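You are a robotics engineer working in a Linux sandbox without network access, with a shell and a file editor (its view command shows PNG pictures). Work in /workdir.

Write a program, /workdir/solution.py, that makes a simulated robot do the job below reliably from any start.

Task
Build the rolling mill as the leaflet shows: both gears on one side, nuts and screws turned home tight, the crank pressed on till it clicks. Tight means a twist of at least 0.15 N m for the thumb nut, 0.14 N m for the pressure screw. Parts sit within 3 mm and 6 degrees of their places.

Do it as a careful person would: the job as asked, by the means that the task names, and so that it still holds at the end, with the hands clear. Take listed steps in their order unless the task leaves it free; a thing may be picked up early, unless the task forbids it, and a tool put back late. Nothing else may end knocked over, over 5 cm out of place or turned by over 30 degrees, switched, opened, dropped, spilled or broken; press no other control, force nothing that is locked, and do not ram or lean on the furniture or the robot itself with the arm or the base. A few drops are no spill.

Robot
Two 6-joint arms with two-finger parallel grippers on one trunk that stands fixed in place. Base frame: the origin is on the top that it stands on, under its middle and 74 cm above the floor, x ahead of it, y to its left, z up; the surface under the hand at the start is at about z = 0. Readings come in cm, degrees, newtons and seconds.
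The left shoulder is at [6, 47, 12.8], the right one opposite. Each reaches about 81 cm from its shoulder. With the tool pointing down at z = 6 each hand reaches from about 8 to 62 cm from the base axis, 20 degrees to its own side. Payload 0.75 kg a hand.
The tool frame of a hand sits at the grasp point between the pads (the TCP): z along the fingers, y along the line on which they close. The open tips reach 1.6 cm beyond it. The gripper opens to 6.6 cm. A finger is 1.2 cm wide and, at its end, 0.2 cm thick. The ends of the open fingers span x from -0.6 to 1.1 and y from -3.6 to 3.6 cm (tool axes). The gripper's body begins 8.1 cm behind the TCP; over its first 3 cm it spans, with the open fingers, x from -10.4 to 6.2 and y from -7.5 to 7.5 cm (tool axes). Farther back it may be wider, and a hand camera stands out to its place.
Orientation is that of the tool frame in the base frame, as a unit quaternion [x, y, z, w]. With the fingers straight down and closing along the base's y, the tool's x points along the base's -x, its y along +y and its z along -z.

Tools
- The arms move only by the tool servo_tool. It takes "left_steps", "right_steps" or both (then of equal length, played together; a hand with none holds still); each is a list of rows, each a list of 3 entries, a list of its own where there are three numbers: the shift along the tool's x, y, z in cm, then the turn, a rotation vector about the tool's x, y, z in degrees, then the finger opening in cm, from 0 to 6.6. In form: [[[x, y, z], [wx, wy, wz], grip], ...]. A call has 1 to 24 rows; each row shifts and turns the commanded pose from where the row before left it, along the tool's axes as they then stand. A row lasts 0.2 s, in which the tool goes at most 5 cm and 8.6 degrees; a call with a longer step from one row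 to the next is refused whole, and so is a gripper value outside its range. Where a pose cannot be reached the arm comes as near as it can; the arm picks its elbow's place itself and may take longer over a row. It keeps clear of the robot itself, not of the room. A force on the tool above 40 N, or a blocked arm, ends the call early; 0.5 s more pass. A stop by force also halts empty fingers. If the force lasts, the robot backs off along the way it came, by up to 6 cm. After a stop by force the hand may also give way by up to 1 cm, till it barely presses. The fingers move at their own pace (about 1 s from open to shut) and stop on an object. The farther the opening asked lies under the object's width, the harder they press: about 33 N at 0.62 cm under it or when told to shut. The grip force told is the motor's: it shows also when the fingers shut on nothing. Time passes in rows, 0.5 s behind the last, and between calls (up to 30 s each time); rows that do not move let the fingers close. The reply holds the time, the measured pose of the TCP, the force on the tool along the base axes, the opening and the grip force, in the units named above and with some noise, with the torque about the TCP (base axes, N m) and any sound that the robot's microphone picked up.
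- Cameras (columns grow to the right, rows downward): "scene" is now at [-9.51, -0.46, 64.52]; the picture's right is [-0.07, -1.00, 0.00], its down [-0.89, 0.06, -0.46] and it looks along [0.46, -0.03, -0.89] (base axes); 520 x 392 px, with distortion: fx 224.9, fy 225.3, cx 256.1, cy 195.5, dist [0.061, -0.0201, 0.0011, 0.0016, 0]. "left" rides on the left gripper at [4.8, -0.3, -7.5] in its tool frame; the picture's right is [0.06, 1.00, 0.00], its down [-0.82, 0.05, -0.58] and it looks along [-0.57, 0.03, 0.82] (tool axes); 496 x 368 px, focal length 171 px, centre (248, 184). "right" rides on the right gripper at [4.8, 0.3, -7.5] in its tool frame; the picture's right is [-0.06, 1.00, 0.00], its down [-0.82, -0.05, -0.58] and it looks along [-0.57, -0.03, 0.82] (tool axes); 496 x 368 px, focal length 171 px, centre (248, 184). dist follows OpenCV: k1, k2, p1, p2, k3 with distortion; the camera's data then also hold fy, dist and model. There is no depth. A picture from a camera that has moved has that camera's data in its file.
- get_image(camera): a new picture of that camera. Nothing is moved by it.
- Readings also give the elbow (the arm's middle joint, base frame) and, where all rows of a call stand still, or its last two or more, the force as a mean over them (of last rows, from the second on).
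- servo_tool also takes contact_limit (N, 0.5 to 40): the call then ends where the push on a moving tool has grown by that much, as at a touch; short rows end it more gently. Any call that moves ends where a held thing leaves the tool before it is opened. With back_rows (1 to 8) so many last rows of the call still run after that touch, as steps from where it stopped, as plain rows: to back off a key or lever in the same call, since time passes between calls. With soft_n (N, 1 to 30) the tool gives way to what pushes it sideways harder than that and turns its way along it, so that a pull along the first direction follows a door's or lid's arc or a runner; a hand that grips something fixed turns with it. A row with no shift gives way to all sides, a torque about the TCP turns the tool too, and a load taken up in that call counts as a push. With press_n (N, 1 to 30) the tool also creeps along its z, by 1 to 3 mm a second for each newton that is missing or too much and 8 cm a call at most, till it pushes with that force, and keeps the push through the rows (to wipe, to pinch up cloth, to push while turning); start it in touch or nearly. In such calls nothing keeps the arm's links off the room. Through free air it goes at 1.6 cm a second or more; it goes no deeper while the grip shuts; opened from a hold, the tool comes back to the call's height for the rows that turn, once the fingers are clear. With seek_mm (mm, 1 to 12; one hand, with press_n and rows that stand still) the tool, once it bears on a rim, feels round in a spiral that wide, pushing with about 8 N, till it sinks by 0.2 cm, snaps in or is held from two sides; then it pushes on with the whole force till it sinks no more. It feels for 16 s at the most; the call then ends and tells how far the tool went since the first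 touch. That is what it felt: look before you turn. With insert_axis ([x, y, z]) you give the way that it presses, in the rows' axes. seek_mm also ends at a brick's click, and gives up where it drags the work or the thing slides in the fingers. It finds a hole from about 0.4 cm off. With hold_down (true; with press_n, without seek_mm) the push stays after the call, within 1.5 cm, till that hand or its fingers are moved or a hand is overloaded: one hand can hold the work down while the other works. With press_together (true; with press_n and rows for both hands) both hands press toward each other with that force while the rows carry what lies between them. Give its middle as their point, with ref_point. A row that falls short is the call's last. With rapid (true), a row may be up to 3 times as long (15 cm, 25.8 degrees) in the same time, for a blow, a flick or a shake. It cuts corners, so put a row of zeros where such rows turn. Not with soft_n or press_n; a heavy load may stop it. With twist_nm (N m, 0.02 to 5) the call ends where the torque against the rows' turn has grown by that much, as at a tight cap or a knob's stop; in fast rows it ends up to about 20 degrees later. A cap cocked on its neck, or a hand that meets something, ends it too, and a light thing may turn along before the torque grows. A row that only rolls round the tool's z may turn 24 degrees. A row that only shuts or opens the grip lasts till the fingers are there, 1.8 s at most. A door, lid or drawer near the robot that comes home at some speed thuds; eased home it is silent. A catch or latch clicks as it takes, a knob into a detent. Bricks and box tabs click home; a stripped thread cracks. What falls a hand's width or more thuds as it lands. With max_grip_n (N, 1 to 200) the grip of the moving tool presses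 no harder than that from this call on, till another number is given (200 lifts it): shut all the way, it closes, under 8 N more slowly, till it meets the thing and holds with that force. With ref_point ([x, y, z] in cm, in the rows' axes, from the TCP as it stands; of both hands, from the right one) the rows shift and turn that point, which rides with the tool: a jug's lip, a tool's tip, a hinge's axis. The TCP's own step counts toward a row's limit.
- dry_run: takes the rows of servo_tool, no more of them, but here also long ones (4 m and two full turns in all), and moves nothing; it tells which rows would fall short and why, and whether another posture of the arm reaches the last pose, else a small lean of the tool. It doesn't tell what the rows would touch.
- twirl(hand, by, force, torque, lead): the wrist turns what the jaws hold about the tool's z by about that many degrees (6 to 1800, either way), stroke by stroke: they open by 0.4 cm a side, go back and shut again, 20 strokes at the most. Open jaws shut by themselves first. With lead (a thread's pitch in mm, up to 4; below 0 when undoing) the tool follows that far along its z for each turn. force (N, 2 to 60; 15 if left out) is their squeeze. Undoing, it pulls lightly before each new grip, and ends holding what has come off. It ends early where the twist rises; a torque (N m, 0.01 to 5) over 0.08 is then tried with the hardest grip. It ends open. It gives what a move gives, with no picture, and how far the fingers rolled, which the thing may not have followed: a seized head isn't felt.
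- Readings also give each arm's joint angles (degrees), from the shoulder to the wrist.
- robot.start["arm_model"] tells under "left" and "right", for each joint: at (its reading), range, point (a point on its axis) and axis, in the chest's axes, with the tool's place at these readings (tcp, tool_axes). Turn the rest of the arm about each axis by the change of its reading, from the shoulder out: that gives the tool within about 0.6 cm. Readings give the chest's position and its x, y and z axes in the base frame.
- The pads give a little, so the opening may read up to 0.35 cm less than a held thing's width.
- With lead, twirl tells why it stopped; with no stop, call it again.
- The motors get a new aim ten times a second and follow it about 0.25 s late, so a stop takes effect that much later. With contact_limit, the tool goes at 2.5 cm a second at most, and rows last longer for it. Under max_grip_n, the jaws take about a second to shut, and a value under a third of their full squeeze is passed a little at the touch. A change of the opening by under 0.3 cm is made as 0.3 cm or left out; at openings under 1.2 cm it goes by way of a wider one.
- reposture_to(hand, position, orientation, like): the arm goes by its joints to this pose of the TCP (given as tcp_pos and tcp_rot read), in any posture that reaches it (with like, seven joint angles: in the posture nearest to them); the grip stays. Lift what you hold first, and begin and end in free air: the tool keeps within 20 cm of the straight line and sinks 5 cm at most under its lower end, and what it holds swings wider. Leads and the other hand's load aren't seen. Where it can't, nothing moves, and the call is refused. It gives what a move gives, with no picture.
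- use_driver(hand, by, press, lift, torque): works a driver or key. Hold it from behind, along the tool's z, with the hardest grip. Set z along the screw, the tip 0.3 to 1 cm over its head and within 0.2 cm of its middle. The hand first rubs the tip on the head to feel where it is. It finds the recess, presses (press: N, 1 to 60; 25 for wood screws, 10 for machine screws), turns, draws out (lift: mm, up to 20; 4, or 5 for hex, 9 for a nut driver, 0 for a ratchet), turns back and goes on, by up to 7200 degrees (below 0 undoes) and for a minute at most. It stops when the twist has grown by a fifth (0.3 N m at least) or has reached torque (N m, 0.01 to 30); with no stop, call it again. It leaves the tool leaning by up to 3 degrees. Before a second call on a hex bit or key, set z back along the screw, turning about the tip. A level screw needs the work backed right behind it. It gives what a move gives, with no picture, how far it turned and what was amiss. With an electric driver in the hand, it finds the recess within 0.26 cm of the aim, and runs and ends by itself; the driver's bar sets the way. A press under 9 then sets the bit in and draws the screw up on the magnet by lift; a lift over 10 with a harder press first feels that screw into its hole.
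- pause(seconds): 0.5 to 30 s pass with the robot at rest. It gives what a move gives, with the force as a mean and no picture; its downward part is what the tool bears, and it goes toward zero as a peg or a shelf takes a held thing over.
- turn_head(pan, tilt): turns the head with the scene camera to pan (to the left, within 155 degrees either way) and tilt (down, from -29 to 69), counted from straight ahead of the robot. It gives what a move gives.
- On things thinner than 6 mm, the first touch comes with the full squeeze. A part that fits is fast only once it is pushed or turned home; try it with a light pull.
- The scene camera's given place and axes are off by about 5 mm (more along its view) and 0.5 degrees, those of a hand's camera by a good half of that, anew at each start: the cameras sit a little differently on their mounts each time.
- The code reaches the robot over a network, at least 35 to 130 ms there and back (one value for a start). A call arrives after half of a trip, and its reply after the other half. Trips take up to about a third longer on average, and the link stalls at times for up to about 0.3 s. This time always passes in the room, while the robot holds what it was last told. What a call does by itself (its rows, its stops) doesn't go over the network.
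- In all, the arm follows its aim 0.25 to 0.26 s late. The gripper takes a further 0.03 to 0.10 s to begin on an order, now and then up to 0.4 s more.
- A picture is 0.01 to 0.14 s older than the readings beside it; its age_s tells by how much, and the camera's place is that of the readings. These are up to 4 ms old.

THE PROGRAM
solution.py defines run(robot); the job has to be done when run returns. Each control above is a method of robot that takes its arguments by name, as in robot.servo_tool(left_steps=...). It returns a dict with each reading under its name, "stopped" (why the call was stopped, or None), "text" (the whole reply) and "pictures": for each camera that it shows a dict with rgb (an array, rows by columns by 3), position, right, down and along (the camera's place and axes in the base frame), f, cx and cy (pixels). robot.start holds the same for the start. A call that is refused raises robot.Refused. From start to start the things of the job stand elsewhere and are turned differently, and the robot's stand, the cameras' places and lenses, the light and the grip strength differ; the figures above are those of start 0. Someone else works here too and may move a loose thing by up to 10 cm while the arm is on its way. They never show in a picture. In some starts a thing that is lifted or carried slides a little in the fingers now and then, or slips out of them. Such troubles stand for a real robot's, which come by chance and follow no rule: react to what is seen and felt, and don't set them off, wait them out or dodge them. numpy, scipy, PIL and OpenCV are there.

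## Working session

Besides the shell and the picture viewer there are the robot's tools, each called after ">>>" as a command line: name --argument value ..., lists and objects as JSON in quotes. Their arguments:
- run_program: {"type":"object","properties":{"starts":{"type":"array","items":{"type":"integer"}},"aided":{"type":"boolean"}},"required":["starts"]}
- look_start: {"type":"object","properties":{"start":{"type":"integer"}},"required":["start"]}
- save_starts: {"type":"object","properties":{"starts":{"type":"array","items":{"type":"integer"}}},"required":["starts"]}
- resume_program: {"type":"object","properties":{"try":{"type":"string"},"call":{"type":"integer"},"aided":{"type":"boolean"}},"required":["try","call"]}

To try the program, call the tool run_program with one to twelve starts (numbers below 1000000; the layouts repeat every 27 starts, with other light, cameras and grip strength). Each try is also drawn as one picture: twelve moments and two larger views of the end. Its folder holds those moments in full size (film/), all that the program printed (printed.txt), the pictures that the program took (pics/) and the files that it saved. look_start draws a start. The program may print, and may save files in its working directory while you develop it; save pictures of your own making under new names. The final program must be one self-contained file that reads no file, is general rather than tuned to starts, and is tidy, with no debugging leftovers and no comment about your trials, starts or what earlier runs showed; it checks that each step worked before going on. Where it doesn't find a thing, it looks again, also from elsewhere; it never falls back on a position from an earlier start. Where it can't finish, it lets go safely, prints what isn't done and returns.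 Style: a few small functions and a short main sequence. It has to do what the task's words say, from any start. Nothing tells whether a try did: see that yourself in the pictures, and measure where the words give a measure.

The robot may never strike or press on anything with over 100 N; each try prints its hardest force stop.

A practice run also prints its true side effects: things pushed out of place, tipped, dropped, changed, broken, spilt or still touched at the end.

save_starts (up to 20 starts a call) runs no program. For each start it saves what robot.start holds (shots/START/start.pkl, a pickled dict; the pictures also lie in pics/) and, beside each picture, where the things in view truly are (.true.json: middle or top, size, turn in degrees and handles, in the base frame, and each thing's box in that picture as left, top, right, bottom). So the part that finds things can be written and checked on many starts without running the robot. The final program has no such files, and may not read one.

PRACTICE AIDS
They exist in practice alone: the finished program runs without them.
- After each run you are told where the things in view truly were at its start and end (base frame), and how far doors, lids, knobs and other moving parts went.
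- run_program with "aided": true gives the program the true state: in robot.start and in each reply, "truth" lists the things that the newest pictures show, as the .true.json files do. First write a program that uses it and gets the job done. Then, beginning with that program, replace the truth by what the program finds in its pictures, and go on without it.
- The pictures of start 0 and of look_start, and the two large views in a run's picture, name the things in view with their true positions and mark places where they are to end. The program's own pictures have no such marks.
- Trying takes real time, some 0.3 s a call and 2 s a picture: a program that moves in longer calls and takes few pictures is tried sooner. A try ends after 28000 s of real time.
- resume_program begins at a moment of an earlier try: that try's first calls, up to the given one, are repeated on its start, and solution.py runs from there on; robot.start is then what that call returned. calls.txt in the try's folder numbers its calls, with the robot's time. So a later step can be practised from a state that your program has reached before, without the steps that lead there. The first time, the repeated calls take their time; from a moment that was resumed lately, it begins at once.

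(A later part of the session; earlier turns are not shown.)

```bash
cd /workdir; cat src/c_vision.py src/e_find.py
```

```text
# ---------------------------------------------------------------- pictures

# A small colour model: from a pixel's hue and brightness, against the table's, to the shares of the eight materials.
COLOUR_FEATURES = np.float32([
    [-.66, -1.02, .15, -2.14, -.24, 2.08, -.43, .54, -.76, -1.68],
    [-5.58, .26, -3.41, -2.01, -2.01, -2.85, .44, -3.97, -1.71, 1.7],
    [1.7, 4.19, -3.28, 1.7, 4.33, -2.11, 7.15, -4.34, -8.34, -.98],
    [.3, 2.56, -4, -1.13, -.14, -.8, -2.15, -2.46, -.17, -.78],
    [-.51, .3, -.3, .07, -.3, .31, .08, .46, .3, .28],
    [.12, .42, -.41, .18, .21, .03, -.2, 0, .2, -.36],
])
COLOUR_CLASSES = np.float32([
    [-2.5, 5, 3.4, -.5, -3.5, -1.7, -5.2, 2.1, -6.2, -3.9],
    [0, -2.7, -2.3, -.9, 1.2, 4.6, 2.3, -2.8, 1.6, 1.3],
    [-3.1, -1.7, -4.3, 1.4, .1, 1, -2.3, -3.8, -.1, 3.6],
    [-2.3, -4.9, -1.7, 1.3, -1.5, -2.5, -1.3, 1.9, 2.1, 1.6],
    [2.7, .6, 2.3, 1.7, -.1, 1.6, 4.6, -.2, 1.7, .7],
    [3.2, 1.9, 2.1, -4, 2.3, -.7, .7, .9, -.7, -1],
    [1.5, 1.3, -2.3, -.6, 4.6, -1, .9, -.4, -.8, -.7],
    [.5, .5, 2.9, 1.5, -3.1, -1.4, .3, 2.3, 2.4, -1.6],
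])


def colour_shares(image, wood):
    r, g, b = np.float32(np.log(image + 4) - wood).reshape(-1, 3).T
    light = np.float32([1, 3 * (wood[0] - wood[2] - .4), 3 * (wood.mean() - 4.8)]) @ COLOUR_FEATURES[[0, 4, 5]]
    hidden = COLOUR_FEATURES[1:4].T @ [r - b, 2 * r - 3 * g + b, (r + g + b) / 3] + light[:, None]
    odds = np.exp(COLOUR_CLASSES @ np.tanh(hidden))
    return (odds / odds.sum(0)).reshape(8, *image.shape[:2])


def sample(image, uv):
    uv = np.asarray(uv, np.float32)
    values = cv2.remap(image, uv.reshape(len(uv), -1, 2), None, cv2.INTER_LINEAR)
    return values.reshape(uv.shape[:-1] + image.shape[2:])


class Picture:
    """A picture with its camera's pose T; `free` marks the pixels that the hand does not cover."""

    def __init__(self, data):
        R = Rotation.from_matrix(np.c_[data['right'], data['down'], data['along']]).as_matrix()
        self.T, self.rgb = pose(data['position'], R), data['rgb']
        self.f = np.array([data['f'], data.get('fy', data['f'])])
        self.c = np.array([data['cx'], data['cy']]) - .5
        self.dist = np.array(data.get('dist', np.zeros(5)), float)
        self.smooth = cv2.GaussianBlur(self.rgb.astype(np.float32), (0, 0), .6)
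        self.free = np.ones(self.rgb.shape[:2], np.uint8)
        self.shares = None

    def wood_tone(self):
        """The colour of the lit table top, against which all other colours are judged."""
        uv = self.project(np.mgrid[0:45:.5, -40:40:.5, :1].reshape(3, -1).T)[:, None]
        tone = np.log(sample(self.smooth, uv)[sample(self.free, uv) > 0] + 4)
        tone = tone[np.abs(tone[:, 0] - tone[:, 2] - .65) < .55]
        return np.median(tone[tone.mean(1) > np.percentile(tone.mean(1), 60)], 0)

    def read_colours(self, wood):
        """Nothing can be told of black parts in front of the black robot."""
        self.shares = colour_shares(self.smooth, wood)
        self.shares[BLACK, self.silhouette(SHAPES['robot'].solids, pose()) > 0] = .5

    def project(self, points):
        p = (points - self.T[:3, 3]) @ self.T[:3, :3]
        xy = p[:, :2] / np.maximum(p[:, 2:], .1)
        if self.dist.any():
            k1, k2, p1, p2, _ = self.dist
            r = np.minimum((xy ** 2).sum(1, keepdims=True), 4)
            xy = xy * (1 + r * (k1 + r * k2) + 2 * xy @ [[p2], [p1]]) + r * [p2, p1]
        return xy * self.f + self.c

    def sees(self, points):
        return sample(self.free, self.project(points)[:, None])[:, 0] > 0

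    def paint(self, shape, T):
        """The shape's colour at each pixel of a window round it (-1 beside it), and the window's corner."""
        points = move(T, shape.corners)
        uv = self.project(points).clip(-400, 900)
        corner, cuts = np.floor(uv.min(0)) - 4, np.cumsum([0] + [len(s) for s in shape.solids])
        window = np.full((np.ceil(uv.max(0)) - corner + 5).astype(int)[::-1], -1, np.int16)
        pixels = np.round((uv - corner) * 8).astype(np.int32)
        for k in np.argsort(-np.add.reduceat(norm(points - self.T[:3, 3]), cuts[:-1]) / np.diff(cuts)):
            cv2.fillConvexPoly(window, cv2.convexHull(pixels[cuts[k]:cuts[k + 1]]), int(shape.colours[k]), shift=3)
        return window, corner

    def silhouette(self, solids, T):
        mask = np.zeros_like(self.free)
        for corners in solids:
            points = move(T, corners)
            if ((points - self.T[:3, 3]) @ self.T[:3, 2]).max() > .3:
                uv = np.round(self.project(points).clip(-3000, 3000) * 8).astype(np.int32)
                cv2.fillConvexPoly(mask, cv2.convexHull(uv), 1, shift=3)
        return mask

    def crop(self, corner, size, colours):
        """A window of the free pixels and of these colours' shares."""
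        return [cv2.warpAffine(layer, np.c_[np.eye(2), -corner], tuple(map(int, size[::-1])), flags=cv2.INTER_NEAREST)
                for layer in [self.free] + [self.shares[colour] for colour in colours]]

    def votes(self, shape, T, offsets):
        """For each offset of the shape: the pixels in it that have its colour, less those that have not."""
        window, corner = self.paint(shape, T)
        centre = move(T, shape.centre)
        shifts = self.project(centre + offsets) - self.project(centre[None])
        r = min(int(np.abs(shifts).max()) + 1, 80)
        free, *shares = self.crop(corner - r, np.add(window.shape, 2 * r), set(shape.colours))
        total = sum(cv2.matchTemplate((2 * share - 1) * free, np.float32(window == colour), cv2.TM_CCORR)
                    for colour, share in zip(set(shape.colours), shares))
        return sample(total, shifts[:, None] + r)[:, 0]

    def outline(self, shape, T, others=()):
        """The shape's visible edge points, their pixels, their outward normals there and which are rims."""
        eye = self.T[:3, 3]
        edges, rim = shape.seen_from(move(inv(T), eye))
        if not len(edges):
            return np.zeros((0, 3)), np.zeros((0, 2)), np.zeros((0, 2)), rim
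        p, t, n1, n2 = edges.transpose(1, 0, 2)
        uv, along, out = (self.project(move(T, p + .05 * d)) for d in (0, t, n1 + n2))
        normals = unit(along - uv) @ [[0, 1], [-1, 0]]
        normals *= np.where((normals * (out - uv)).sum(1) < 0, -1, 1)[:, None]
        depth = (move(T, p) - eye) @ self.T[:3, 2]
        ok = (depth > 1) & (norm(along - uv) * depth > .01 * self.f[0]) & self.sees(move(T, p))
        for other in others:
            ok &= ~other.shape.hides(move(inv(other.T), eye), move(inv(other.T) @ T, p))
        return p[ok], uv[ok], normals[ok], rim[ok]

    def nearest_edges(self, uv, normals, rim, colours, reach):
        """How far along each normal the nearest step in the picture lies, and how clear it is (0 to 1)."""
        r = max(2.5 * reach, 2)
        d = np.arange(-r - 1.5, r + 1.51, .5)
        lines = uv[:, None] + d[:, None] * normals[:, None]
        side = (normals @ [[0, 1], [-1, 0]])[:, None]
        profile = sum(sample(self.smooth, lines + k * side) for k in (-1, 0, 1)) / 3
        g = norm(profile[:, 3:-1] - profile[:, 1:-3]) * (sample(self.free, lines[:, 2:-2]) > 0)
        before, here, after = g[:, :-2], g[:, 1:-1], g[:, 2:]
        clear = (here >= after) * (here > before) * here ** 2 / (here ** 2 + 25)
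        weight = np.exp(-.3 * (d[3:-3] / reach) ** 2)
        if self.shares is not None:
            own = sum(sample(self.shares[colour], lines) for colour in set(colours))
            weight = weight * (1 + 3 * rim[:, None] * (own[:, :-6] - own[:, 6:]).clip(-.2, 1))
        k = np.arange(len(uv)), (clear * weight).argmax(1)
        fine = .25 * (before - after)[k] / np.minimum((before - 2 * here + after)[k], -1e-6)
        return d[3:-3][k[1]] + fine.clip(-.5, .5), clear[k]


Fit = namedtuple('Fit', 'T match evidence')  # match: the share of rims found; evidence: all edges found, less those missed


def fit(pictures, shape, T, spread=(2, 2, 2, .15, .15, .15), reaches=(4, 3, 2, 1.5, 1, 1), others=(), pivot=None):
    """Moves the shape from about T onto the pictures' edges. The spread of its shift and turn is along the pivot's axes."""
    P = inv(T) @ (pose(move(T, shape.centre)) if pivot is None else pivot)
    start, prior = T @ P, np.diag(1 / np.square(spread))
    for reach in reaches:
        rows = []
        for picture in pictures:
            p, uv, normals, rim = picture.outline(shape, T, others)
            if len(p):
                C, p = inv(picture.T) @ T @ P, move(inv(P), p)
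                seen = move(C, p)
                a = normals * picture.f / seen[:, 2:]
                G = np.c_[a, -(a * seen[:, :2]).sum(1) / seen[:, 2]] @ C[:3, :3]
                rows.append((np.c_[G, np.cross(p, G)], *picture.nearest_edges(uv, normals, rim, shape.colours, reach), rim))
        if sum(row[3].sum() for row in rows) < 10:
            return Fit(T, 0, 0)
        J, gap, clear, rim = map(np.concatenate, zip(*rows))
        off, step = untwist(inv(start) @ T @ P), np.zeros(6)
        for _ in range(4):
            weight = clear / (reach ** 2 + ((gap - J @ step) / .4) ** 2)
            step = np.linalg.solve(J.T @ (J * weight[:, None]) + prior, J.T @ (weight * gap) - prior @ off)
        T = T @ P @ twist(step) @ inv(P)
    miss = np.abs(gap - J @ step)
    return Fit(T, np.mean((clear * (miss < .7))[rim]), np.sum(clear * (miss < 1) - .25) / (shape.girth * len(pictures)))


def contrast(pictures, shape, T):
    """How much more of the shape's colours there is in its outline than round it, up to 1."""
    sums = np.zeros((2, 2))
    for picture in pictures:
        window, corner = picture.paint(shape, T)
        free, *shares = picture.crop(corner, window.shape, set(shape.colours))
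        near, far = (cv2.dilate(np.uint8(window >= 0), np.ones((k, k), np.uint8)) for k in (3, 9))
        own = sum(share * (window == colour) for colour, share in zip(set(shape.colours), shares))
        sums += [[(mask * free * values).sum(), (mask * free).sum()]
                 for mask, values in ((window >= 0, own), (far - near, sum(shares)))]
    return np.subtract(*(sums[:, 0] / (sums[:, 1] + 1)))


def score(pictures, shape, found):
    return (found.evidence + contrast(pictures, shape, found.T)) / 2


def lattice(reach, step):
    return np.stack(np.meshgrid(*(np.arange(-(r // step), r // step + 1) * step for r in reach)), -1).reshape(-1, 3)


def best_pose(pictures, shape, guesses, offsets, keep=4, **options):
    """Tries each guess with each offset by its colours and fits the best of them. Gives pose and score."""
    votes = np.array([sum(picture.votes(shape, T, offsets) for picture in pictures) for T in guesses])
    fits = [fit(pictures, shape, pose(offsets[votes[k].argmax()]) @ guesses[k], **options)
            for k in np.argsort(-votes.max(1))[:keep]]
    return max(((f.T, score(pictures, shape, f)) for f in fits), key=lambda found: found[1])


def colour_spots(pictures, colours, size, grid, known):
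    """The places in a grid that most pictures show in these colours, the likeliest first. Known things are left out."""
    points, total, weights = grid.reshape(-1, 3), 0, 0
    for picture in pictures:
        uv = picture.project(points).reshape(len(grid), -1, 2)
        explained = picture.silhouette([move(t.T, s) for t in known for s in t.shape.solids], pose())
        weight = sample(picture.free * (1 - cv2.dilate(explained, np.ones((5, 5), np.uint8))), uv).ravel()
        weight = weight / np.maximum(norm(points - picture.T[:3, 3]), 20) ** 3
        total, weights = total + weight * sample(picture.shares[colours].sum(0), uv).ravel(), weights + weight
    value = (total / (weights + .3 * 20. ** -3)) ** 2
    value = ndimage.gaussian_filter(value.reshape(grid.shape[:3]), size / norm(points[1] - points[0]), mode='constant')
    peaks = np.flatnonzero((value == ndimage.maximum_filter(value, 5)) & (value > .08))
    return points[peaks[np.argsort(-value.ravel()[peaks])]]


# ---------------------------------------------------------------- finding things

class Thing:
    def __init__(self, kind, T, score=1, shape=None):
        self.kind, self.shape, self.T, self.score = kind, shape or SHAPES[kind], T, score

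    @property
    def centre(self):
        return move(self.T, self.shape.centre)

    def holds(self, points, margin=0):
        return self.shape.depth(move(inv(self.T), points)) > -margin


LEVEL, STILL = (2, 2, 2, 1e-4, 1e-4, .15), (.05, .05, .05, 1e-4, 1e-4, .003)
Look = namedtuple('Look', 'colours size mark ups alike')
LOOKS = {  # the colours, size and place of a patch that marks a part; what points up at rest; turns that change nothing
    'crank': Look([RED], .9, (6, 0, 4.6), [Y, -Y], [pose()]),
    'bridge': Look([TEAL, BRASS], 2, (0, 0, .7), [Z, -Z], spins(Z, 180)),
    'drive roller': Look([PALE], 1.2, (0, 0, 0), [Z], spins(Y, 15)),
    'top roller': Look([PALE], 1.2, (0, 0, 0), [Z], spins(Y, 15)),
    'bearing': Look([BRONZE], 1, (0, 0, 1.7), [Z, -Z, X, Y], spins(Z, 180)),
    'nut': Look([BRASS], .6, (0, 0, .8), [Z, -Z, X], spins(Z, 15)),
    'block': Look([BLACK], .9, (0, 0, 1.4), [Z, -Z, X, Y, unit([.87, 0, 1])], spins(Z, 180)),
    'screw': Look([PALE, RED], .7, (0, 0, 5.3), [Z, -Z, X], spins(Z, 15)),
}


def raised(up):
    """The turn that makes this direction of a shape point up."""
    return inv(axes((0, 0, 0), up, Y if abs(up[1]) < .5 else Z))


def distinct(kind, poses):
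    """These poses without those that are turned like an earlier one."""
    alike, kept = np.array(LOOKS[kind].alike)[:, :3, :3], []
    for T in poses:
        if all((T[:3, :3] @ alike * K[:3, :3]).sum((1, 2)).max() < 2.98 for K in kept):
            kept.append(T)
    return kept


def nearest_views(pictures, point, count=5):
    seeing = [p for p in pictures if p.sees(point + box(*[[-1.3, 1.3]] * 3)).all()]
    return sorted(seeing, key=lambda p: norm(p.T[:3, 3] - point))[:count]


def identify(kind, pictures, spot, *hints):
    """The pose that best explains a spot as this kind of part: at rest, or else tilted."""
    look, shape, views = LOOKS[kind], SHAPES[kind], nearest_views(pictures, spot)
    if not views:
        return Thing(kind, pose(spot), 0)
    reach = max(1.25, 1.5 * look.size)
    offsets = lattice((reach, reach, reach), reach / 4.1)
    mark = pose(look.mark)
    rests = [distinct(kind, [pose(spot) @ S @ raised(up) @ inv(mark) for S in spins(Z, 15)]) for up in look.ups]
    found = [best_pose(views, shape, guesses, offsets, spread=LEVEL) for guesses in rests]
    T, plain = max(found, key=lambda f: f[1])
    tilts = [F @ mark @ turn(*RNG.normal(0, 20, 3)) @ inv(mark) for F, _ in found + [(T, 0)] * 3 for _ in range(20)]
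    tilted, better = max(best_pose(views, shape, tilts, offsets / 2, 6), best_pose(views, shape, [T, *hints], offsets / 4),
                         key=lambda f: f[1])
    return Thing(kind, tilted, better) if better > plain + .05 else Thing(kind, T, plain)


def find(kind, count, pictures, known):
    """Up to so many parts of a kind, among things that are known already."""
    look, found, known = LOOKS[kind], [], [thing for thing in known if thing.shape.colours[0] not in (TABLE, WOOD)]
    grid = np.mgrid[-6:52:.5, -42:42:.5, .5:7.1:.5].transpose(1, 2, 3, 0)
    for spot in colour_spots(pictures, look.colours, look.size, grid, known)[:count + 5]:
        if not any(t.holds([spot], .3)[0] and t.score > .45 for t in found):
            found.append(identify(kind, pictures, spot))
    best = []
    for thing in sorted(found, key=lambda t: -t.score):
        if thing.score > .25 and -.5 < move(thing.T, thing.shape.corners)[:, 2].min() < 1.6 and not any(other.holds([thing.centre, move(thing.T, look.mark)]).any() for other in known + best):
            best.append(thing)
    return best[:count]


def name_rollers(rollers, pictures):
    """The drive roller is the one with a splined end."""
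    if len(rollers) < 2:
        return []
    spline = Shape(SHAPES['drive roller'].solids[-1:], PALE)
    top, drive = sorted(rollers, key=lambda r: contrast(nearest_views(pictures, move(r.T, spline.centre)), spline, r.T))
    return [top, Thing('drive roller', drive.T, drive.score)]


def is_gone(thing, pictures):
    views = nearest_views(pictures, thing.centre)
    return len(views) > 1 and best_pose(views, thing.shape, [thing.T], lattice((.3, .3, 0), .1))[1] < .25


def refind(thing, pictures, doubt, **options):
    """Fits a thing that is within about so many centimetres along each axis of where it is believed to be."""
    middle = pose(thing.centre)
    guesses = [middle @ turn(*RNG.normal(0, [doubt[2], doubt[2], 3 * doubt[0] - 2 * doubt[2]])) @ inv(middle) @ thing.T for _ in range(8)]
    T, _ = best_pose(pictures, thing.shape, guesses, lattice(doubt, doubt[0] / 6), reaches=(6, 4, 3, 2, 1.5, 1), **options)
    return max((fit(pictures, thing.shape, start, **options) for start in (T, thing.T)), key=lambda f: f.match + f.evidence)


FIXTURES = {  # where to search for the big things: middle and reach of the search, and turns
    'frame': ((18, 0), (12, 12), range(-90, 90, 10)),
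    'fittings board': ((14, -23), (8, 8), range(-180, 180, 10)),
    'roller board': ((14, 23), (8, 8), range(-180, 180, 10)),
    'leaflet': ((46, 0), (8, 24), range(-36, 37, 12)),
}


def find_fixture(kind, picture):
    middle, reach, yaws = FIXTURES[kind]
    guesses = [pose(p + [*middle, 0]) @ turn(z=yaw) for p in lattice((*reach, 0), 4) for yaw in yaws]
    return Thing(kind, *best_pose([picture], SHAPES[kind], guesses, lattice((2, 2, 0), .4), 999 if kind == 'leaflet' else 8,
                                  spread=(5, 5, 1e-3, 1e-4, 1e-4, .2), reaches=(8, 6, 4, 3, 2, 1, 1)))
```

```bash
cd /workdir; cat src/f_plan.py src/g_bench.py
```

```text
# ---------------------------------------------------------------- planning

class Room:
    """Tells how far something is from a set of things."""

    def __init__(self, things):
        self.things = [(thing.shape, inv(thing.T), thing.centre) for thing in things]
        self.skin = np.vstack([move(thing.T, thing.shape.skin) for thing in things])

    def distance(self, points, enough=2.):
        for shape, back, centre in self.things:
            near = points[((points - centre) ** 2).sum(1) < (shape.radius + enough) ** 2]
            if len(near):
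                enough = min(enough, -shape.depth(move(back, near)).max())
        return enough

    def gap(self, shape, T):
        skin = move(inv(T), self.skin)
        skin = skin[((skin > shape.corners.min(0) - 2) & (skin < shape.corners.max(0) + 2)).all(1)]
        return self.distance(move(T, shape.skin), -shape.depth(skin).max(initial=-2))

    def arm_gap(self, arm, q, opening, load=None):
        """For the hand, what it holds and the forearm. An arm that cannot stand so has none."""
        if not arm.within_reach(q):
            return -9
        tool, shape = arm.tool_at(q, arm.errors), hand(round(opening, 1))
        forearm = self.distance(np.linspace(move(tool, -HAND * Z), arm.elbow(q), 8), 6) - 4
        return min(forearm, arm.gap_to_base(q, shape.skin), self.gap(shape, tool),
                   self.gap(load.shape, tool @ load.T) if load else 2)


PINCHES = {  # where the pads meet a part, the axis along which they close and its width there
    'bearing': [((1.25, 0, 2.85), Y, 2.7), ((0, 0, .55), Y, 2.7), ((0, 0, 1.9), X, 3.11), ((0, 1.1, 2.4), X, 3.8)],
    'block': [((0, 0, 1.95), Y, 2.7), ((0, 0, 1.75), X, 3.11)],
    'drive roller': [((0, .3, 0), X, 3.4)],
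    'top roller': [((0, .3, 0), X, 3.4)],
    'bridge': [((0, 0, 1.1), X, 2.72)],
    'nut': [((0, 0, 1.05), Y, 2.2), ((0, 0, 1.65), Y, 2.2)],
    'screw': [((0, 0, 5.4), Y, 3.), ((1.1, 0, 5.4), Z, 1.2), ((0, 0, 3), Y, .8), ((0, 0, 1.2), Y, .8)],
    'crank': [((2.3, 0, 1.485), Z, .71), ((6, 0, 3.5), X, 2.34)],
}
Grip = namedtuple('Grip', 'G width cost')  # G: the tool's pose in the part's axes
Hold = namedtuple('Hold', 'cost T opening')  # T: the part's pose, of those that are alike


@lru_cache(None)
def grips(kind):
    part = Room([Thing(kind, pose())])
    ways = []
    for rank, (point, closing, width) in enumerate(PINCHES[kind]):
        for lean, flip in product(spins(Y, 10), spins(Z, 180)):
            G = axes(point, np.roll(closing, 1), closing) @ lean @ flip @ pose(-PAD)
            in_view = move(inv(G), SHAPES[kind].centre)[0].clip(-1, 1)
            eye = move(G, CAMERA)
            shank_hidden = kind == 'screw' and SHAPES[kind].hides(eye, [[0, 0, 2.8] + .4 * unit(eye * (1 - Z))])[0]
            ways.append(Grip(G, width, .7 * rank + .2 * (1 - in_view) + 1.5 * shank_hidden))
    return [grip for grip in ways if part.gap(hand(round(grip.width + .3, 1)), grip.G) > 0]


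class Site:
    """Where a part lies or goes, `out` being its way out of there, and how it can be held there."""

    def __init__(self, kind, T, out, room, spares=(.8,), alike=None):
        self.kind, self.T, self.out, self.room, self.spares, self.holds = kind, T, out, room, spares, {}
        self.poses = T @ np.array(alike or LOOKS[kind].alike)
        G, costs = np.array([grip.G for grip in grips(kind)]), np.array([grip.cost for grip in grips(kind)])
        lean = np.degrees(np.arccos(np.clip(-G[:, :3, 2] @ self.poses[:, 2, :3].T, -1, 1)))
        slope = G[:, :3, 1] @ self.poses[:, 2, :3].T
        self.costs = np.where(lean < 66, (lean / 35) ** 2 + 8 * slope ** 2 + costs[:, None], np.inf)

    def clearance(self, arm, tool, opening):
        least = 2
        for T in [tool @ shift(z=-d) for d in (0, 6, 1.5, 3.5)] + [pose(self.out * k / 3) @ tool for k in (1, 2, 3)]:
            q = arm.joints_for(T)
            least = min(least, self.room.arm_gap(arm, q, opening)) if arm.within_reach(q, SLACK) else 0
            if least < .05:
                break
        return least

    def hold(self, arm, k):
        """The best way for this arm to hold the part here in its grip number k."""
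        if (arm, k) not in self.holds:
            grip, best, ways = grips(self.kind)[k], Hold(np.inf, None, 0), []
            for T, cost in zip(self.poses[self.costs[k] < 9], self.costs[k][self.costs[k] < 9]):
                q = arm.joints_for(pose(self.out) @ T @ grip.G)
                if arm.within_reach(q, SLACK):
                    strain = 3 * np.exp((SLACK - np.minimum(q - LOWEST, HIGHEST - q)) / .12).sum() + (q[5] / 6) ** 2
                    ways.append(Hold(cost + strain, T, 0))
            for way in sorted(ways, key=lambda w: w.cost):
                for n, spare in enumerate(self.spares):
                    if way.cost + .3 * n < best.cost - .1:
                        gap = self.clearance(arm, way.T @ grip.G, grip.width + spare)
                        cost = way.cost + .3 * n + 5 * max(.35 - gap, 0) if gap >= .05 else np.inf
                        best = min(best, Hold(cost, way.T, grip.width + spare), key=lambda h: h.cost)
            self.holds[arm, k] = best
        return self.holds[arm, k]


Carry = namedtuple('Carry', 'cost arm grip start end', defaults=[None] * 4)


def plan_carry(arms, first, second, limit):
    """The best arm and grip that fit both sites, if any cost less than the limit."""
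    best, ahead = Carry(limit), second.costs.min(1)
    bounds = first.costs.min(1) + ahead
    for k, arm in product(np.argsort(bounds), arms):
        if bounds[k] < best.cost and first.hold(arm, k).cost + ahead[k] < best.cost:
            cost = first.hold(arm, k).cost + second.hold(arm, k).cost
            if cost < best.cost:
                best = Carry(cost, arm, grips(first.kind)[k], first.hold(arm, k), second.hold(arm, k))
    return best


def free_spots(kind, room, near):
    """Spots of the bare table with room for such a part, those near a point first."""
    ring = rod([0, 2, 2 + SHAPES[kind].radius], [3, 3, 3], sides=10)
    spots = [p for p in lattice((21, 36, 0), 1.5) + [24, 0, 0] if room.distance(ring + p, 3) > 2.4]
    return sorted(spots, key=lambda p: norm(p - near))[:80]


def lying(shape, T):
    """The pose, turned like T, in which a shape touches the table with its middle over the origin."""
    return pose(-np.r_[move(T, shape.centre)[:2], move(T, shape.corners)[:, 2].min()]) @ T


def resting_places(kind, room, near):
    """Poses on free spots, the upright ones first."""
    spots = free_spots(kind, room, near)
    for up in [up for up in LOOKS[kind].ups if up[2] >= 0 and not (kind == 'screw' and up[2])]:
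        rest = lying(SHAPES[kind], raised(up))
        yield from (pose(spots[k // 2]) @ turn(z=k * 137.5) @ rest for k in range(2 * len(spots)))


def plan_stopover(arms, source, goal, limit):
    """The best carry to a place on the table from where the part can go on to its goal, or at least lies more upright."""
    best, patience = Carry(limit), np.inf
    for T in resting_places(source.kind, source.room, goal.T[:3, 3]):
        site, patience = Site(source.kind, T, 3 * Z, source.room, (1.4,)), patience - 1
        onward = plan_carry(arms, goal, site, min(best.cost, 20))
        there = plan_carry(arms, source, site, best.cost - onward.cost)
        if there.arm and (onward.arm or T[2, 2] > source.T[2, 2] + .3):
            best = there._replace(cost=there.cost + onward.cost)
            patience = min(patience, 20) if onward.arm else patience
        if patience == 0:
            break
    return best


def plan_way(arm, room, goal, opening, load):
    """Tool poses that lead the arm to the goal clear of everything: over the top, if need be after random side steps."""
    start = arm.tool_at(arm.goal, arm.errors)
    ends = [(T[:3, 3], room.arm_gap(arm, arm.joints_for(T, q), opening, load)) for T, q in ((start, arm.goal), (goal, np.zeros(6)))]

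    def clear(first, *poses):
        path = arm.path(arm.joints_for(first), poses, 1.2)
        for q in RNG.permutation(path):
            p = arm.tool_at(q, arm.errors)[:3, 3]
            if room.arm_gap(arm, q, opening, load) < min([1.3] + [max(g, -1) - .15 + norm(p - at) / 8 for at, g in ends]):
                return False
        return True

    trees = [[start]], [[goal]]
    for _ in range(25 if ends[1][1] > -.3 else 0):
        there, back = trees[0][-1], trees[1][-1]
        for z in np.arange(min(there[-1][2, 3], back[-1][2, 3]), 36, 3):
            top = [shift(z=z - T[2, 3]) @ T for T in (there[-1], back[-1]) if z > T[2, 3] + 1]
            if clear(there[-1], *top, back[-1]):
                return there[1:] + top + back[::-1]
        for ways in trees:
            for way in [ways[k] for k in RNG.integers(len(ways), size=30)]:
                via = pose(RNG.normal(2 * Z + 3 * unit(arm.shoulder - way[-1][:3, 3]), 3)) @ way[-1] @ turn(*RNG.normal(0, 8, 3))
                if clear(way[-1], via):
                    ways.append(way + [via])
                    break
    raise Trouble(f'the {arm.side} arm has no clear way')


# ---------------------------------------------------------------- the bench

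Step = namedtuple('Step', 'kind place out rest')  # in the frame's axes; a part is let go `rest` along its way out
STEPS = [
    Step('bearing', shift(0, -4.4, 7), 8.6 * Z, .5), Step('bearing', shift(0, 4.4, 7), 8.6 * Z, .5),
    Step('drive roller', shift(0, 0, 8.7), 3.3 * Z, .2),
    Step('bearing', shift(0, -4.4, 10.4), 5.2 * Z, .1), Step('bearing', shift(0, 4.4, 10.4), 5.2 * Z, .1),
    Step('top roller', shift(0, 0, 12.1), 3.3 * Z, .2),
    Step('block', shift(0, -4.4, 12.8), 1.8 * Z, .2), Step('block', shift(0, 4.4, 12.8), 1.8 * Z, .2),
    Step('bridge', shift(0, 0, 15.6), 2.2 * Z, 0),
    Step('nut', shift(2.6, -4.4, 17), .8 * Z, .5), Step('nut', shift(-2.6, 4.4, 17), .8 * Z, .5),
    Step('screw', shift(0, -4.4, 15), 2.4 * Z, .7), Step('screw', shift(0, 4.4, 15), 2.4 * Z, .7),
    Step('crank', shift(0, -6.2, 8.65) @ turn(x=90) @ turn(z=-90), -1.5 * Y, .3),
]
SURVEY_VIEWS = [(9, 6, 0), (9, -6, 0), (0, -6, 0), (0, 6, 0), (-9, 2, 0), (-10, -6, 0), (-7, -6, 90), (-5, 4, 70),
                (0, 0, -170), (5, 5, -90), (5, -6, -90)]
FRAME_VIEWS = [(4.5, 22, 17, 100, 0), (0, 17, 13, 90, 10), (0, 14, 22, 60, 10), (0, 4.4, 22.5, 0, 0),
               (0, 4.4, 22, 90, 0), (0, 4.4, 22, 160, 0)]


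class Bench:
    """The arms and what is known of the table: the big things, the loose parts and the steps that are done."""

    def __init__(self, robot):
        self.robot, self.arms = robot, [Arm(robot, 'left'), Arm(robot, 'right')]
        self.fixtures = {kind: Thing(kind, pose()) for kind in ('table', 'robot')}
        self.loose, self.done, self.last_seen = [], [], {}

    @property
    def frame(self):
        return self.fixtures['frame']

    def built(self):
        return [Thing(step.kind, self.frame.T @ step.place) for step in self.done]

    def things(self):
        return [*self.fixtures.values(), *self.built(), *self.loose]

    def room(self, arm=None, without=None):
        hands = [Thing('hand', other.tool, shape=hand(round(other.opening, 1))) for other in self.arms
                 if arm and other is not arm]
        return Room([thing for thing in self.things() if thing is not without] + hands)

    def arm_near(self, point):
        return min(self.arms, key=lambda arm: norm(arm.shoulder - point))

    # Getting about.

    def travel(self, arm, goal):
        for _ in range(3):
            way = plan_way(arm, self.room(arm), goal, max(arm.opening, arm.grip), arm.load)
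            if all(arm.go(T, step=2 if arm.load else 3) for T in way):
                return
        raise Trouble(f'something stops the {arm.side} arm')

    def park(self, arm):
        place = down(27, arm.sign * 32, 24, -arm.sign * 40)
        if norm(arm.tool[:3, 3] - place[:3, 3]) > 4:
            self.travel(arm, place)

    def take_turn(self, arm):
        for other in self.arms:
            if other is not arm and abs(other.tool[1, 3]) < 30:
                self.park(other)

    def views(self, arm, poses):
        """Pictures from those of the tool poses that the arm can get to."""
        self.take_turn(arm)
        for T in poses:
            if self.room(arm).arm_gap(arm, arm.joints_for(T), arm.grip) > 1:
                self.travel(arm, T)
                yield arm.look()

    # Looking.

    def overview(self):
        """Finds the big things with the scene camera, whose place the robot's own base plates tell."""
        picture = Picture(self.robot.get_image(camera='scene')['pictures']['scene'])
        base = fit([picture], SHAPES['robot'], pose(), (.5, .5, .5, .008, .008, .008), (5, 4, 3, 2, 1.5, 1, 1), pivot=pose())
        picture.T = inv(base.T) @ picture.T
        picture.read_colours(picture.wood_tone())
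        for kind in FIXTURES:
            old = self.fixtures.get(kind)
            still = score([picture], old.shape, fit([picture], old.shape, old.T, STILL)) if old else 0
            if not old or still < old.score - .15:
                seen = find_fixture(kind, picture)
                self.fixtures[kind] = seen if seen.score > still + .05 or not old else old

    def frame_views(self, arm):
        return [self.frame.T @ down(x, arm.sign * y, z, -arm.sign * heading, lean) for x, y, z, heading, lean in FRAME_VIEWS]

    def calibrate(self, arm):
        """Learns where the hand truly is from pictures of the frame."""
        arm.find_mount()
        frame = self.frame
        for picture in self.views(arm, self.frame_views(arm)):
            seen = refind(frame, [picture], [3 / (1 + len(arm.sightings))] * 3)
            if seen.match > .45:
                arm.calibrate(picture.q, frame.T @ inv(seen.T) @ picture.T, frame.centre)
        if len(arm.sightings) < 3:
            raise Trouble(f'the {arm.side} hand does not find the frame')

    def parts(self, kind):
        return [thing for thing in self.loose if thing.kind == kind]

    def missing(self, kind):
        return [step.kind for step in STEPS[len(self.done):]].count(kind) - len(self.parts(kind))

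    def survey(self, points):
        """Looks round these points, forgets the parts that are gone and finds those that are missing."""
        pictures = []
        for point in points:
            arm = self.arm_near(point)
            arm.grip = OPEN
            for x, y, heading in SURVEY_VIEWS:
                poses = [down(point[0] + x, point[1] - arm.sign * y, z, -arm.sign * heading) for z in (12, 17, 25)]
                pictures += islice(self.views(arm, poses), 1)
        self.loose = [thing for thing in self.loose if not is_gone(thing, pictures)]
        for kind in LOOKS:
            if 'roller' in kind and self.missing('drive roller') and self.missing('top roller'):
                self.loose += name_rollers(find('top roller', 2, pictures, self.things()), pictures)
            elif self.missing(kind):
                self.loose += find(kind, self.missing(kind), pictures, self.things())

    def search(self, kind):
        """Looks farther and farther from where something was lost till it has such a part."""
        boards = [thing.centre for name, thing in self.fixtures.items() if 'board' in name]
        elsewhere = [np.array([x, y, 0]) for x in (31, 12) for y in (-26, -8, 8, 26)]
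        last = self.last_seen.get(kind, self.fixtures['fittings board'].centre)
        for point in [last] + sorted(boards + elsewhere, key=lambda p: norm(p - last)):
            if not self.parts(kind):
                self.survey([point])
        if not self.parts(kind):
            raise Trouble(f'no {kind} is to be seen')

    def examine(self, arm, thing):
        """Measures a loose part anew from close by. Gives the pictures."""
        x, y, z = thing.centre + Z * (5.5 + thing.shape.radius)
        poses = [down(x, y, z + up, -arm.sign * heading, lean) @ shift(x=back)
                 for up, lean, back in ((-1, 0, 4), (0, 0, 0), (2, 25, 0), (2, -25, 4))
                 for heading in (0, 90, -90, 170, 45, -45, 135, -135)]
        arm.grip, self.last_seen[thing.kind] = OPEN, thing.centre
        pictures = list(islice(self.views(arm, poses), 3))
        seen = identify(thing.kind, pictures, move(thing.T, LOOKS[thing.kind].mark), thing.T)
        if seen.score < .25:
            self.loose.remove(thing)
            raise Trouble(f'the {thing.kind} is not where it was')
        thing.T, thing.score = seen.T, seen.score
        return pictures
```

```bash
cd /workdir; cat src/h_skills.py src/i_fasten.py src/y_main.py src/z_run.py
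```

```text
# ---------------------------------------------------------------- handling parts

HANGING = [turn(z=a) for a in range(-45, 46, 5)]  # a crank that is let go higher up swings itself off the shaft
SEARCH = [(0, 0), (0, 0), (.11, 0), (-.11, 0), (0, .08), (0, -.08), (.22, 0), (-.22, 0), (.35, 0), (-.35, 0)]


def pick(bench, carry, thing, pictures):
    """Takes a loose part, after a last look at it from just before the fingers."""
    arm, grip, alike = carry.arm, carry.grip, inv(thing.T) @ carry.start.T
    bench.take_turn(arm)
    arm.grip = min(carry.start.opening, OPEN)
    bench.travel(arm, carry.start.T @ grip.G @ shift(z=-5))
    picture = arm.look()
    thing.T = fit([picture] * 3 + pictures, thing.shape, thing.T, (.2, .2, .1, 1e-4, 1e-4, .02), (3, 2, 1.5, 1)).T
    bench.loose.remove(thing)
    if contrast([picture], thing.shape, thing.T) < .2:
        raise Trouble(f'the {thing.kind} is not where it was')
    tool = thing.T @ alike @ grip.G
    arm.go(tool @ shift(z=-3), step=1.5)
    arm.go(tool @ shift(z=-1.5), step=1)
    arm.go(tool, step=.7)
    G = inv(arm.tool) @ thing.T @ alike
    arm.set_grip(0, max_grip_n=200)
    arm.load, arm.width = Thing(thing.kind, squared(G, grip)), grip.width
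    if not arm.holds(grip.width):
        let_go(arm, carry.start.opening)
        raise Trouble(f'the fingers miss the {thing.kind}')
    arm.go(shift(z=1.5) @ tool, step=.6, learn=0)
    arm.go(shift(z=4) @ tool, step=1)
    measure_load(arm, arm.look())


def squared(G, grip):
    """The pose G of a part in the hand, after the pads have centred and squared it."""
    d = untwist(pose(-PAD) @ G @ grip.G @ pose(PAD)) * [1, 0, 1, 0, 1, 0]
    return pose(PAD) @ twist(d) @ pose(-PAD) @ inv(grip.G)


def measure_load(arm, picture):
    """Finds how the part lies in the fingers. It counts as slid or turned between the pads only on clear evidence."""
    load, pads = arm.load, picture.tool @ pose(PAD)
    T = picture.tool @ load.T
    sway = .03 if load.kind in ('screw', 'crank') else 1e-4
    same = fit([picture], load.shape, T, (.1, .1, .05, sway, sway, sway), (3, 2, 1.5, 1), pivot=pads)
    slides = [pads @ shift(x, 0, z) @ turn(y=a) @ inv(pads) @ T for x, z, a in RNG.normal(0, (.3, .4, 7), (24, 3))]
    slid = max((fit([picture], load.shape, S, (.4, .1, .4, sway, .1, sway), (6, 4, 3, 2, 1.5, 1), pivot=pads)
                for S in slides), key=lambda f: f.match + f.evidence)
    load.T = inv(picture.tool) @ (slid if slid.match + slid.evidence > same.match + same.evidence + .2 else same).T


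def let_go(arm, opening):
    tool = arm.tool
    arm.set_grip(opening)
    arm.load = None
    arm.go(tool @ shift(z=-2), step=.7, learn=0)
    arm.go(tool @ shift(z=-5), step=1.5)


def put_down(bench, arm, T):
    bench.travel(arm, shift(z=3) @ T @ inv(arm.load.T))
    measure_load(arm, arm.look())
    thing, tool = Thing(arm.load.kind, T), T @ inv(arm.load.T)
    arm.go(shift(z=1.2) @ tool, step=1)
    arm.go(shift(z=-.2) @ tool, step=.4, learn=0)
    bench.loose.append(thing)
    let_go(arm, arm.width + 1.4)
    return thing


def set_aside(bench, arm):
    """Lowers what the hand holds onto a free spot of the table, tilted as it is."""
    room, load, turned = bench.room(arm), arm.load, pose(R=arm.tool[:3, :3])
    for spot, yaw in product(free_spots(load.kind, room, arm.tool[:3, 3]), (0, 45, -45, 90, -90)):
        T = pose(spot + .3 * Z) @ turn(z=yaw) @ lying(load.shape, turned @ load.T)
        if Site(load.kind, T, 3 * Z, room).clearance(arm, T @ inv(load.T), arm.opening + 1.4) > .1:
            bench.travel(arm, shift(z=3) @ T @ inv(load.T))
            arm.go(T @ inv(load.T), step=.6, learn=0)
            bench.last_seen[load.kind] = spot
            return let_go(arm, arm.opening + 1.4)
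    raise Trouble(f'there is no room for the {load.kind}')


def choose(bench, step, parts):
    """The part to take, its carry and whether that goes straight to its place or to a stopover."""
    goal = goal_site(bench, step)
    sources = [Site(part.kind, part.T, 3 * Z, bench.room(without=part), (1.4, .7)) for part in parts]
    direct = [plan_carry(bench.arms, source, goal, 50) for source in sources]
    best = np.argmin([carry.cost for carry in direct])
    for k in np.argsort([norm(part.centre - goal.T[:3, 3]) - 20 * part.T[2, 2] for part in parts]):
        carry = plan_stopover(bench.arms, sources[k], goal, direct[best].cost - 1.5) if direct[best].cost > 2.5 else Carry(0)
        if carry.arm:
            return parts[k], carry, False
        if direct[best].arm:
            return parts[best], direct[best], True
    raise Trouble(f'no hand can get at a {step.kind}')


def goal_site(bench, step):
    way = bench.frame.T[:3, :3] @ unit(step.out)
    return Site(step.kind, pose(way * step.rest) @ bench.frame.T @ step.place,
                way * (norm(step.out) - step.rest + 2), bench.room(), alike=step.kind == 'crank' and HANGING)


def fetch(bench, step):
    """Gets a part into a hand that can take it to its place. Gives the carry."""
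    bench.search(step.kind)
    part, carry, direct = choose(bench, step, bench.parts(step.kind))
    for _ in range(4):
        pictures = bench.examine(carry.arm, part)
        part, carry, direct = choose(bench, step, [part])
        pick(bench, carry, part, pictures)
        if direct:
            return carry
        part = put_down(bench, carry.arm, carry.end.T)
        part, carry, direct = choose(bench, step, [part])
    raise Trouble(f'the {step.kind} does not come to lie right')


def sight(bench, arm, step, picture):
    """Measures how the part lies in the fingers. Gives the picture and where the frame stands as this hand sees it."""
    frame = Thing('bridged frame' if step.kind in ('nut', 'screw', 'crank') else 'frame', bench.frame.T)
    others = bench.built()
    if arm.load:
        measure_load(arm, picture)
        others.append(Thing(arm.load.kind, picture.tool @ arm.load.T))
    same = fit([picture], frame.shape, frame.T, (.15, .15, .05, .003, .003, .01), others=others, pivot=frame.T @ shift(z=15))
    moved = refind(frame, [picture], (1, 1, 0), spread=LEVEL, others=others)
    if moved.match > max(same.match + .2, .55) and moved.evidence > same.evidence:
        bench.frame.T, same = moved.T, moved
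    if same.match < .4:
        raise Trouble('the frame is not where it was')
    return picture, same.T


def insert(bench, step, carry):
    """Leads the held part into its place. Where it lands on a rim, it is lifted and aimed anew."""
    arm, entry, frame = carry.arm, norm(step.out), bench.frame.T
    place = step.place @ inv(goal_site(bench, step).T) @ carry.end.T
    miss = np.zeros(3)

    def tool(height):
        return frame @ pose(unit(step.out) * height + miss) @ place @ inv(arm.load.T)

    def height():
        return ((inv(frame) @ arm.tool @ arm.load.T)[:3, 3] - place[:3, 3]) @ unit(step.out)

    room, above = bench.room(), [tool(entry + h) for h in range(2, 7)]
    bench.travel(arm, max(above, key=lambda T: min(1, room.arm_gap(arm, arm.joints_for(T), arm.width, arm.load))))
    for aside in SEARCH:
        miss = axes((0, 0, 0), step.out, frame[:3, :3].T @ arm.tool[:3, 1])[:3, :2] @ aside
        arm.go(tool(entry + 1), step=1)
        _, frame = sight(bench, arm, step, arm.look())
        arm.aim_at(tool(entry + .25), -frame[:3, :3] @ unit(step.out))
        for depth in (.15, .8):
            arm.go(tool(entry - depth), step=.4, learn=0)
        if entry - height() > min(.35, (entry - step.rest) / 2):
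            break
        arm.go(tool(entry + .9), step=1, learn=0)
        if height() < entry + .1:  # the thread has caught it
            break
    else:
        raise Trouble(f'the {step.kind} does not go in')
    for h in np.arange(step.rest - .1, entry - .8, 2)[::-1]:
        arm.go(tool(h), step=.7, learn=0, contact_limit=20)
        if height() > h + .6:
            arm.go(tool(entry + 1), step=1, learn=0)
            raise Trouble(f'the {step.kind} sticks')
    bench.last_seen[step.kind] = arm.tool[:3, 3]
    let_go(arm, arm.width + .8)


# ---------------------------------------------------------------- checking and fastening

def seat(bench, step, sights):
    """How far out of its place a part stands in these sights, and how clearly it shows."""
    frame, shape, out = bench.frame, SHAPES[step.kind], unit(step.out)
    for picture, seen in sights:
        picture.T = frame.T @ inv(seen) @ picture.T
    pictures, along = [picture for picture, _ in sights], frame.T @ axes(step.place[:3, 3], out, X)
    sway, tries = (.2, 40) if step.kind == 'crank' else (1e-4, 1)
    guesses = [frame.T @ pose(out * h) @ step.place @ twist(np.r_[0, 0, 0, RNG.normal(0, sway, 3)])
               for h in np.arange(0, norm(step.out), .4) for _ in range(tries)]
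    T, _ = best_pose(pictures, shape, guesses, np.zeros((1, 3)), 22, spread=(.05, .05, .3, sway, sway, sway),
                     others=[frame] + bench.built()[:-1], pivot=along)
    return (inv(along) @ T)[2, 3], contrast(pictures, shape, T)


def inspect(bench, step):
    """Looks at a place from the side and from above. Tells whether the part is in it."""
    arm = bench.arm_near((bench.frame.T @ step.place)[:3, 3])
    arm.grip = OPEN
    sights = [sight(bench, arm, step, picture) for picture in bench.views(arm, bench.frame_views(arm)[1:4])]
    height, clearness = seat(bench, step, sights)
    return clearness > .25 and height < (1.4 if step.kind == 'crank' else step.rest + .35)


KNOBS = {'nut': (2.2, 2.35), 'screw': (3., 6.5)}  # the knob's width and the tool's height over the part's place


def regrip(bench, arm, step, roll, offset=(0, 0, 0)):
    """Opens, rolls the wrist back and shuts on the knob. Gives the part's height."""
    width, up = KNOBS[step.kind]
    arm.set_grip(width + 1.6)
    arm.roll(roll - np.degrees(arm.goal[5]))
    picture, frame = sight(bench, arm, step, arm.look())
    tool = axes(move(frame @ step.place, up * Z), -Z, arm.tool[:3, 1]) @ pose(offset)
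    if norm(arm.offset(tool) * [1, 1, .6]) > .15:
        arm.aim_at(tool, -Z, .07)
    arm.set_grip(0, max_grip_n=200)
    if not arm.holds(width):
        raise Trouble(f'the {step.kind} is not between the fingers')
    return seat(bench, step, [(picture, frame)])[0]


def snug(bench, arm, step):
    """A short stroke with the knob deep in the pads. Gives the highest twist."""
    across = bench.frame.T @ down(*step.place[:3, 3], heading=12)
    regrip(bench, arm, step, np.degrees(arm.joints_for(across)[5]), (-PAD[0], 0, .35))
    slack, highest = arm.twist(), 0
    for _ in range(10):
        if highest < .32:
            arm.roll(2.5)
            highest = max(highest, arm.twist() - slack)
    return highest


def screw_home(bench, step):
    """Turns a nut or screw down, stroke by stroke, and pulls it tight."""
    (width, up), place = KNOBS[step.kind], (bench.frame.T @ step.place)[:3, 3]
    arm = bench.arm_near(place)
    arm.grip = width + 1.6
    bench.take_turn(arm)
    bench.travel(arm, down(*place + (up + 3) * Z, -arm.sign * 60))
    for _ in range(12):
        height = regrip(bench, arm, step, -165)
        if not arm.roll(330, 14, twist_nm=.15) and height < .35:
            break
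    else:
        raise Trouble(f'the {step.kind} does not come home')
    twists = [snug(bench, arm, step)]
    while len(twists) < 3 and twists[-1] < .28:
        twists.append(snug(bench, arm, step))
    let_go(arm, width + 1.6)
    if twists[-1] < .18:
        raise Trouble(f'the {step.kind} is not tight')


def set_fingertips(bench, arm, point, way):
    """Brings the shut fingertips up to a point, leaning so as to push along `way`. Gives that pose."""
    poses = [axes(point - .45 * way, slope * way - Z, side * np.cross(way, Z)) @ pose(-TIP)
             for slope in (.7, 1, .5) for side in (1, -1)]
    room = bench.room(arm)
    tool = max(poses, key=lambda T: min(1.5, room.arm_gap(arm, arm.joints_for(pose(-2 * way) @ T), 0)))
    arm.grip = 0
    bench.travel(arm, pose(-3 * way) @ tool)
    arm.go(pose(-1.5 * way) @ tool, step=.7)
    arm.go(pose(-.6 * way) @ tool, step=.4)
    return tool


def press_home(bench, step):
    """The right hand presses on the crank's hub while the left hand backs the gear at the shaft's other end."""
    (left, right), frame = bench.arms, bench.frame.T
    ways = {left: -frame[:3, 1], right: frame[:3, 1]}
    tools = {arm: set_fingertips(bench, arm, move(frame, (0, y, 8.65)), ways[arm]) for arm, y in ((left, 7.3), (right, -8.7))}
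    leads = {arm: -.6 * ways[arm] for arm in ways}
    for _ in range(70):
        arm = left if left.offset(tools[left]) @ ways[left] < 0 else right
        astray = np.cross(ways[arm], np.cross(arm.offset(tools[arm]), ways[arm]))
        leads[arm] += .15 * ways[arm] - np.clip(.5 * astray, -.15, .15)
        stopped = not arm.go(pose(leads[arm]) @ tools[arm], learn=0)
        left.note(arm.reply)
        clicked = any(sound in arm.reply['text'] for sound in ('snap', 'click'))
        if clicked or stopped or ways[right] @ right.reply['right_force'] < -37:
            break
    for share, back in ((.5, 0), (0, .6), (0, 3)):
        for arm in (right, left):
            arm.go(pose(share * leads[arm] - back * ways[arm]) @ tools[arm], step=.7, learn=0)
    if not clicked:
        raise Trouble('the crank does not click')


# ---------------------------------------------------------------- the job

FASTENINGS = {'nut': screw_home, 'screw': screw_home, 'crank': press_home}


def clear_hands(bench):
    """Lays down whatever the hands hold and takes them out of the way."""
    for arm in bench.arms:
        if arm.load:
            set_aside(bench, arm)
        elif arm.grip < arm.opening - .3:
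            let_go(arm, arm.opening + 1.2)
    for arm in sorted(bench.arms, key=lambda arm: -arm.tool[2, 3]):
        bench.park(arm)


def prepare(bench, again):
    clear_hands(bench)
    bench.overview()
    for arm in bench.arms:
        bench.calibrate(arm)
    bench.survey([thing.centre for kind, thing in bench.fixtures.items() if 'board' in kind])


def assemble(bench, again, number):
    step, before, after = STEPS[number], STEPS[:number], STEPS[:number + 1]
    bench.done = after
    if not (again and inspect(bench, step)):
        bench.done = before
        insert(bench, step, fetch(bench, step))
        bench.done = after
        if not inspect(bench, step):
            raise Trouble(f'the {step.kind} is not in its place')
    if step.kind in FASTENINGS:
        FASTENINGS[step.kind](bench, step)


def persist(bench, action, *details):
    """Tries something several times. In between, the hands are cleared and the table is looked over anew."""
    for attempt in range(8):
        try:
            if attempt:
                clear_hands(bench)
                bench.overview()
            return action(bench, attempt > 0, *details)
        except (Trouble, bench.robot.Refused) as trouble:
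            print('Hitch:', trouble)
    raise Trouble('too many hitches')


def run(robot):
    bench = Bench(robot)
    try:
        persist(bench, prepare)
        for number in range(len(STEPS)):
            persist(bench, assemble, number)
        print('The mill is built.')
    except Trouble:
        print('Not done:', ', '.join(step.kind for step in STEPS[len(bench.done):]))
    try:
        persist(bench, lambda bench, again: clear_hands(bench))
    except Trouble:
        print('Not done: the hands are not parked')
```

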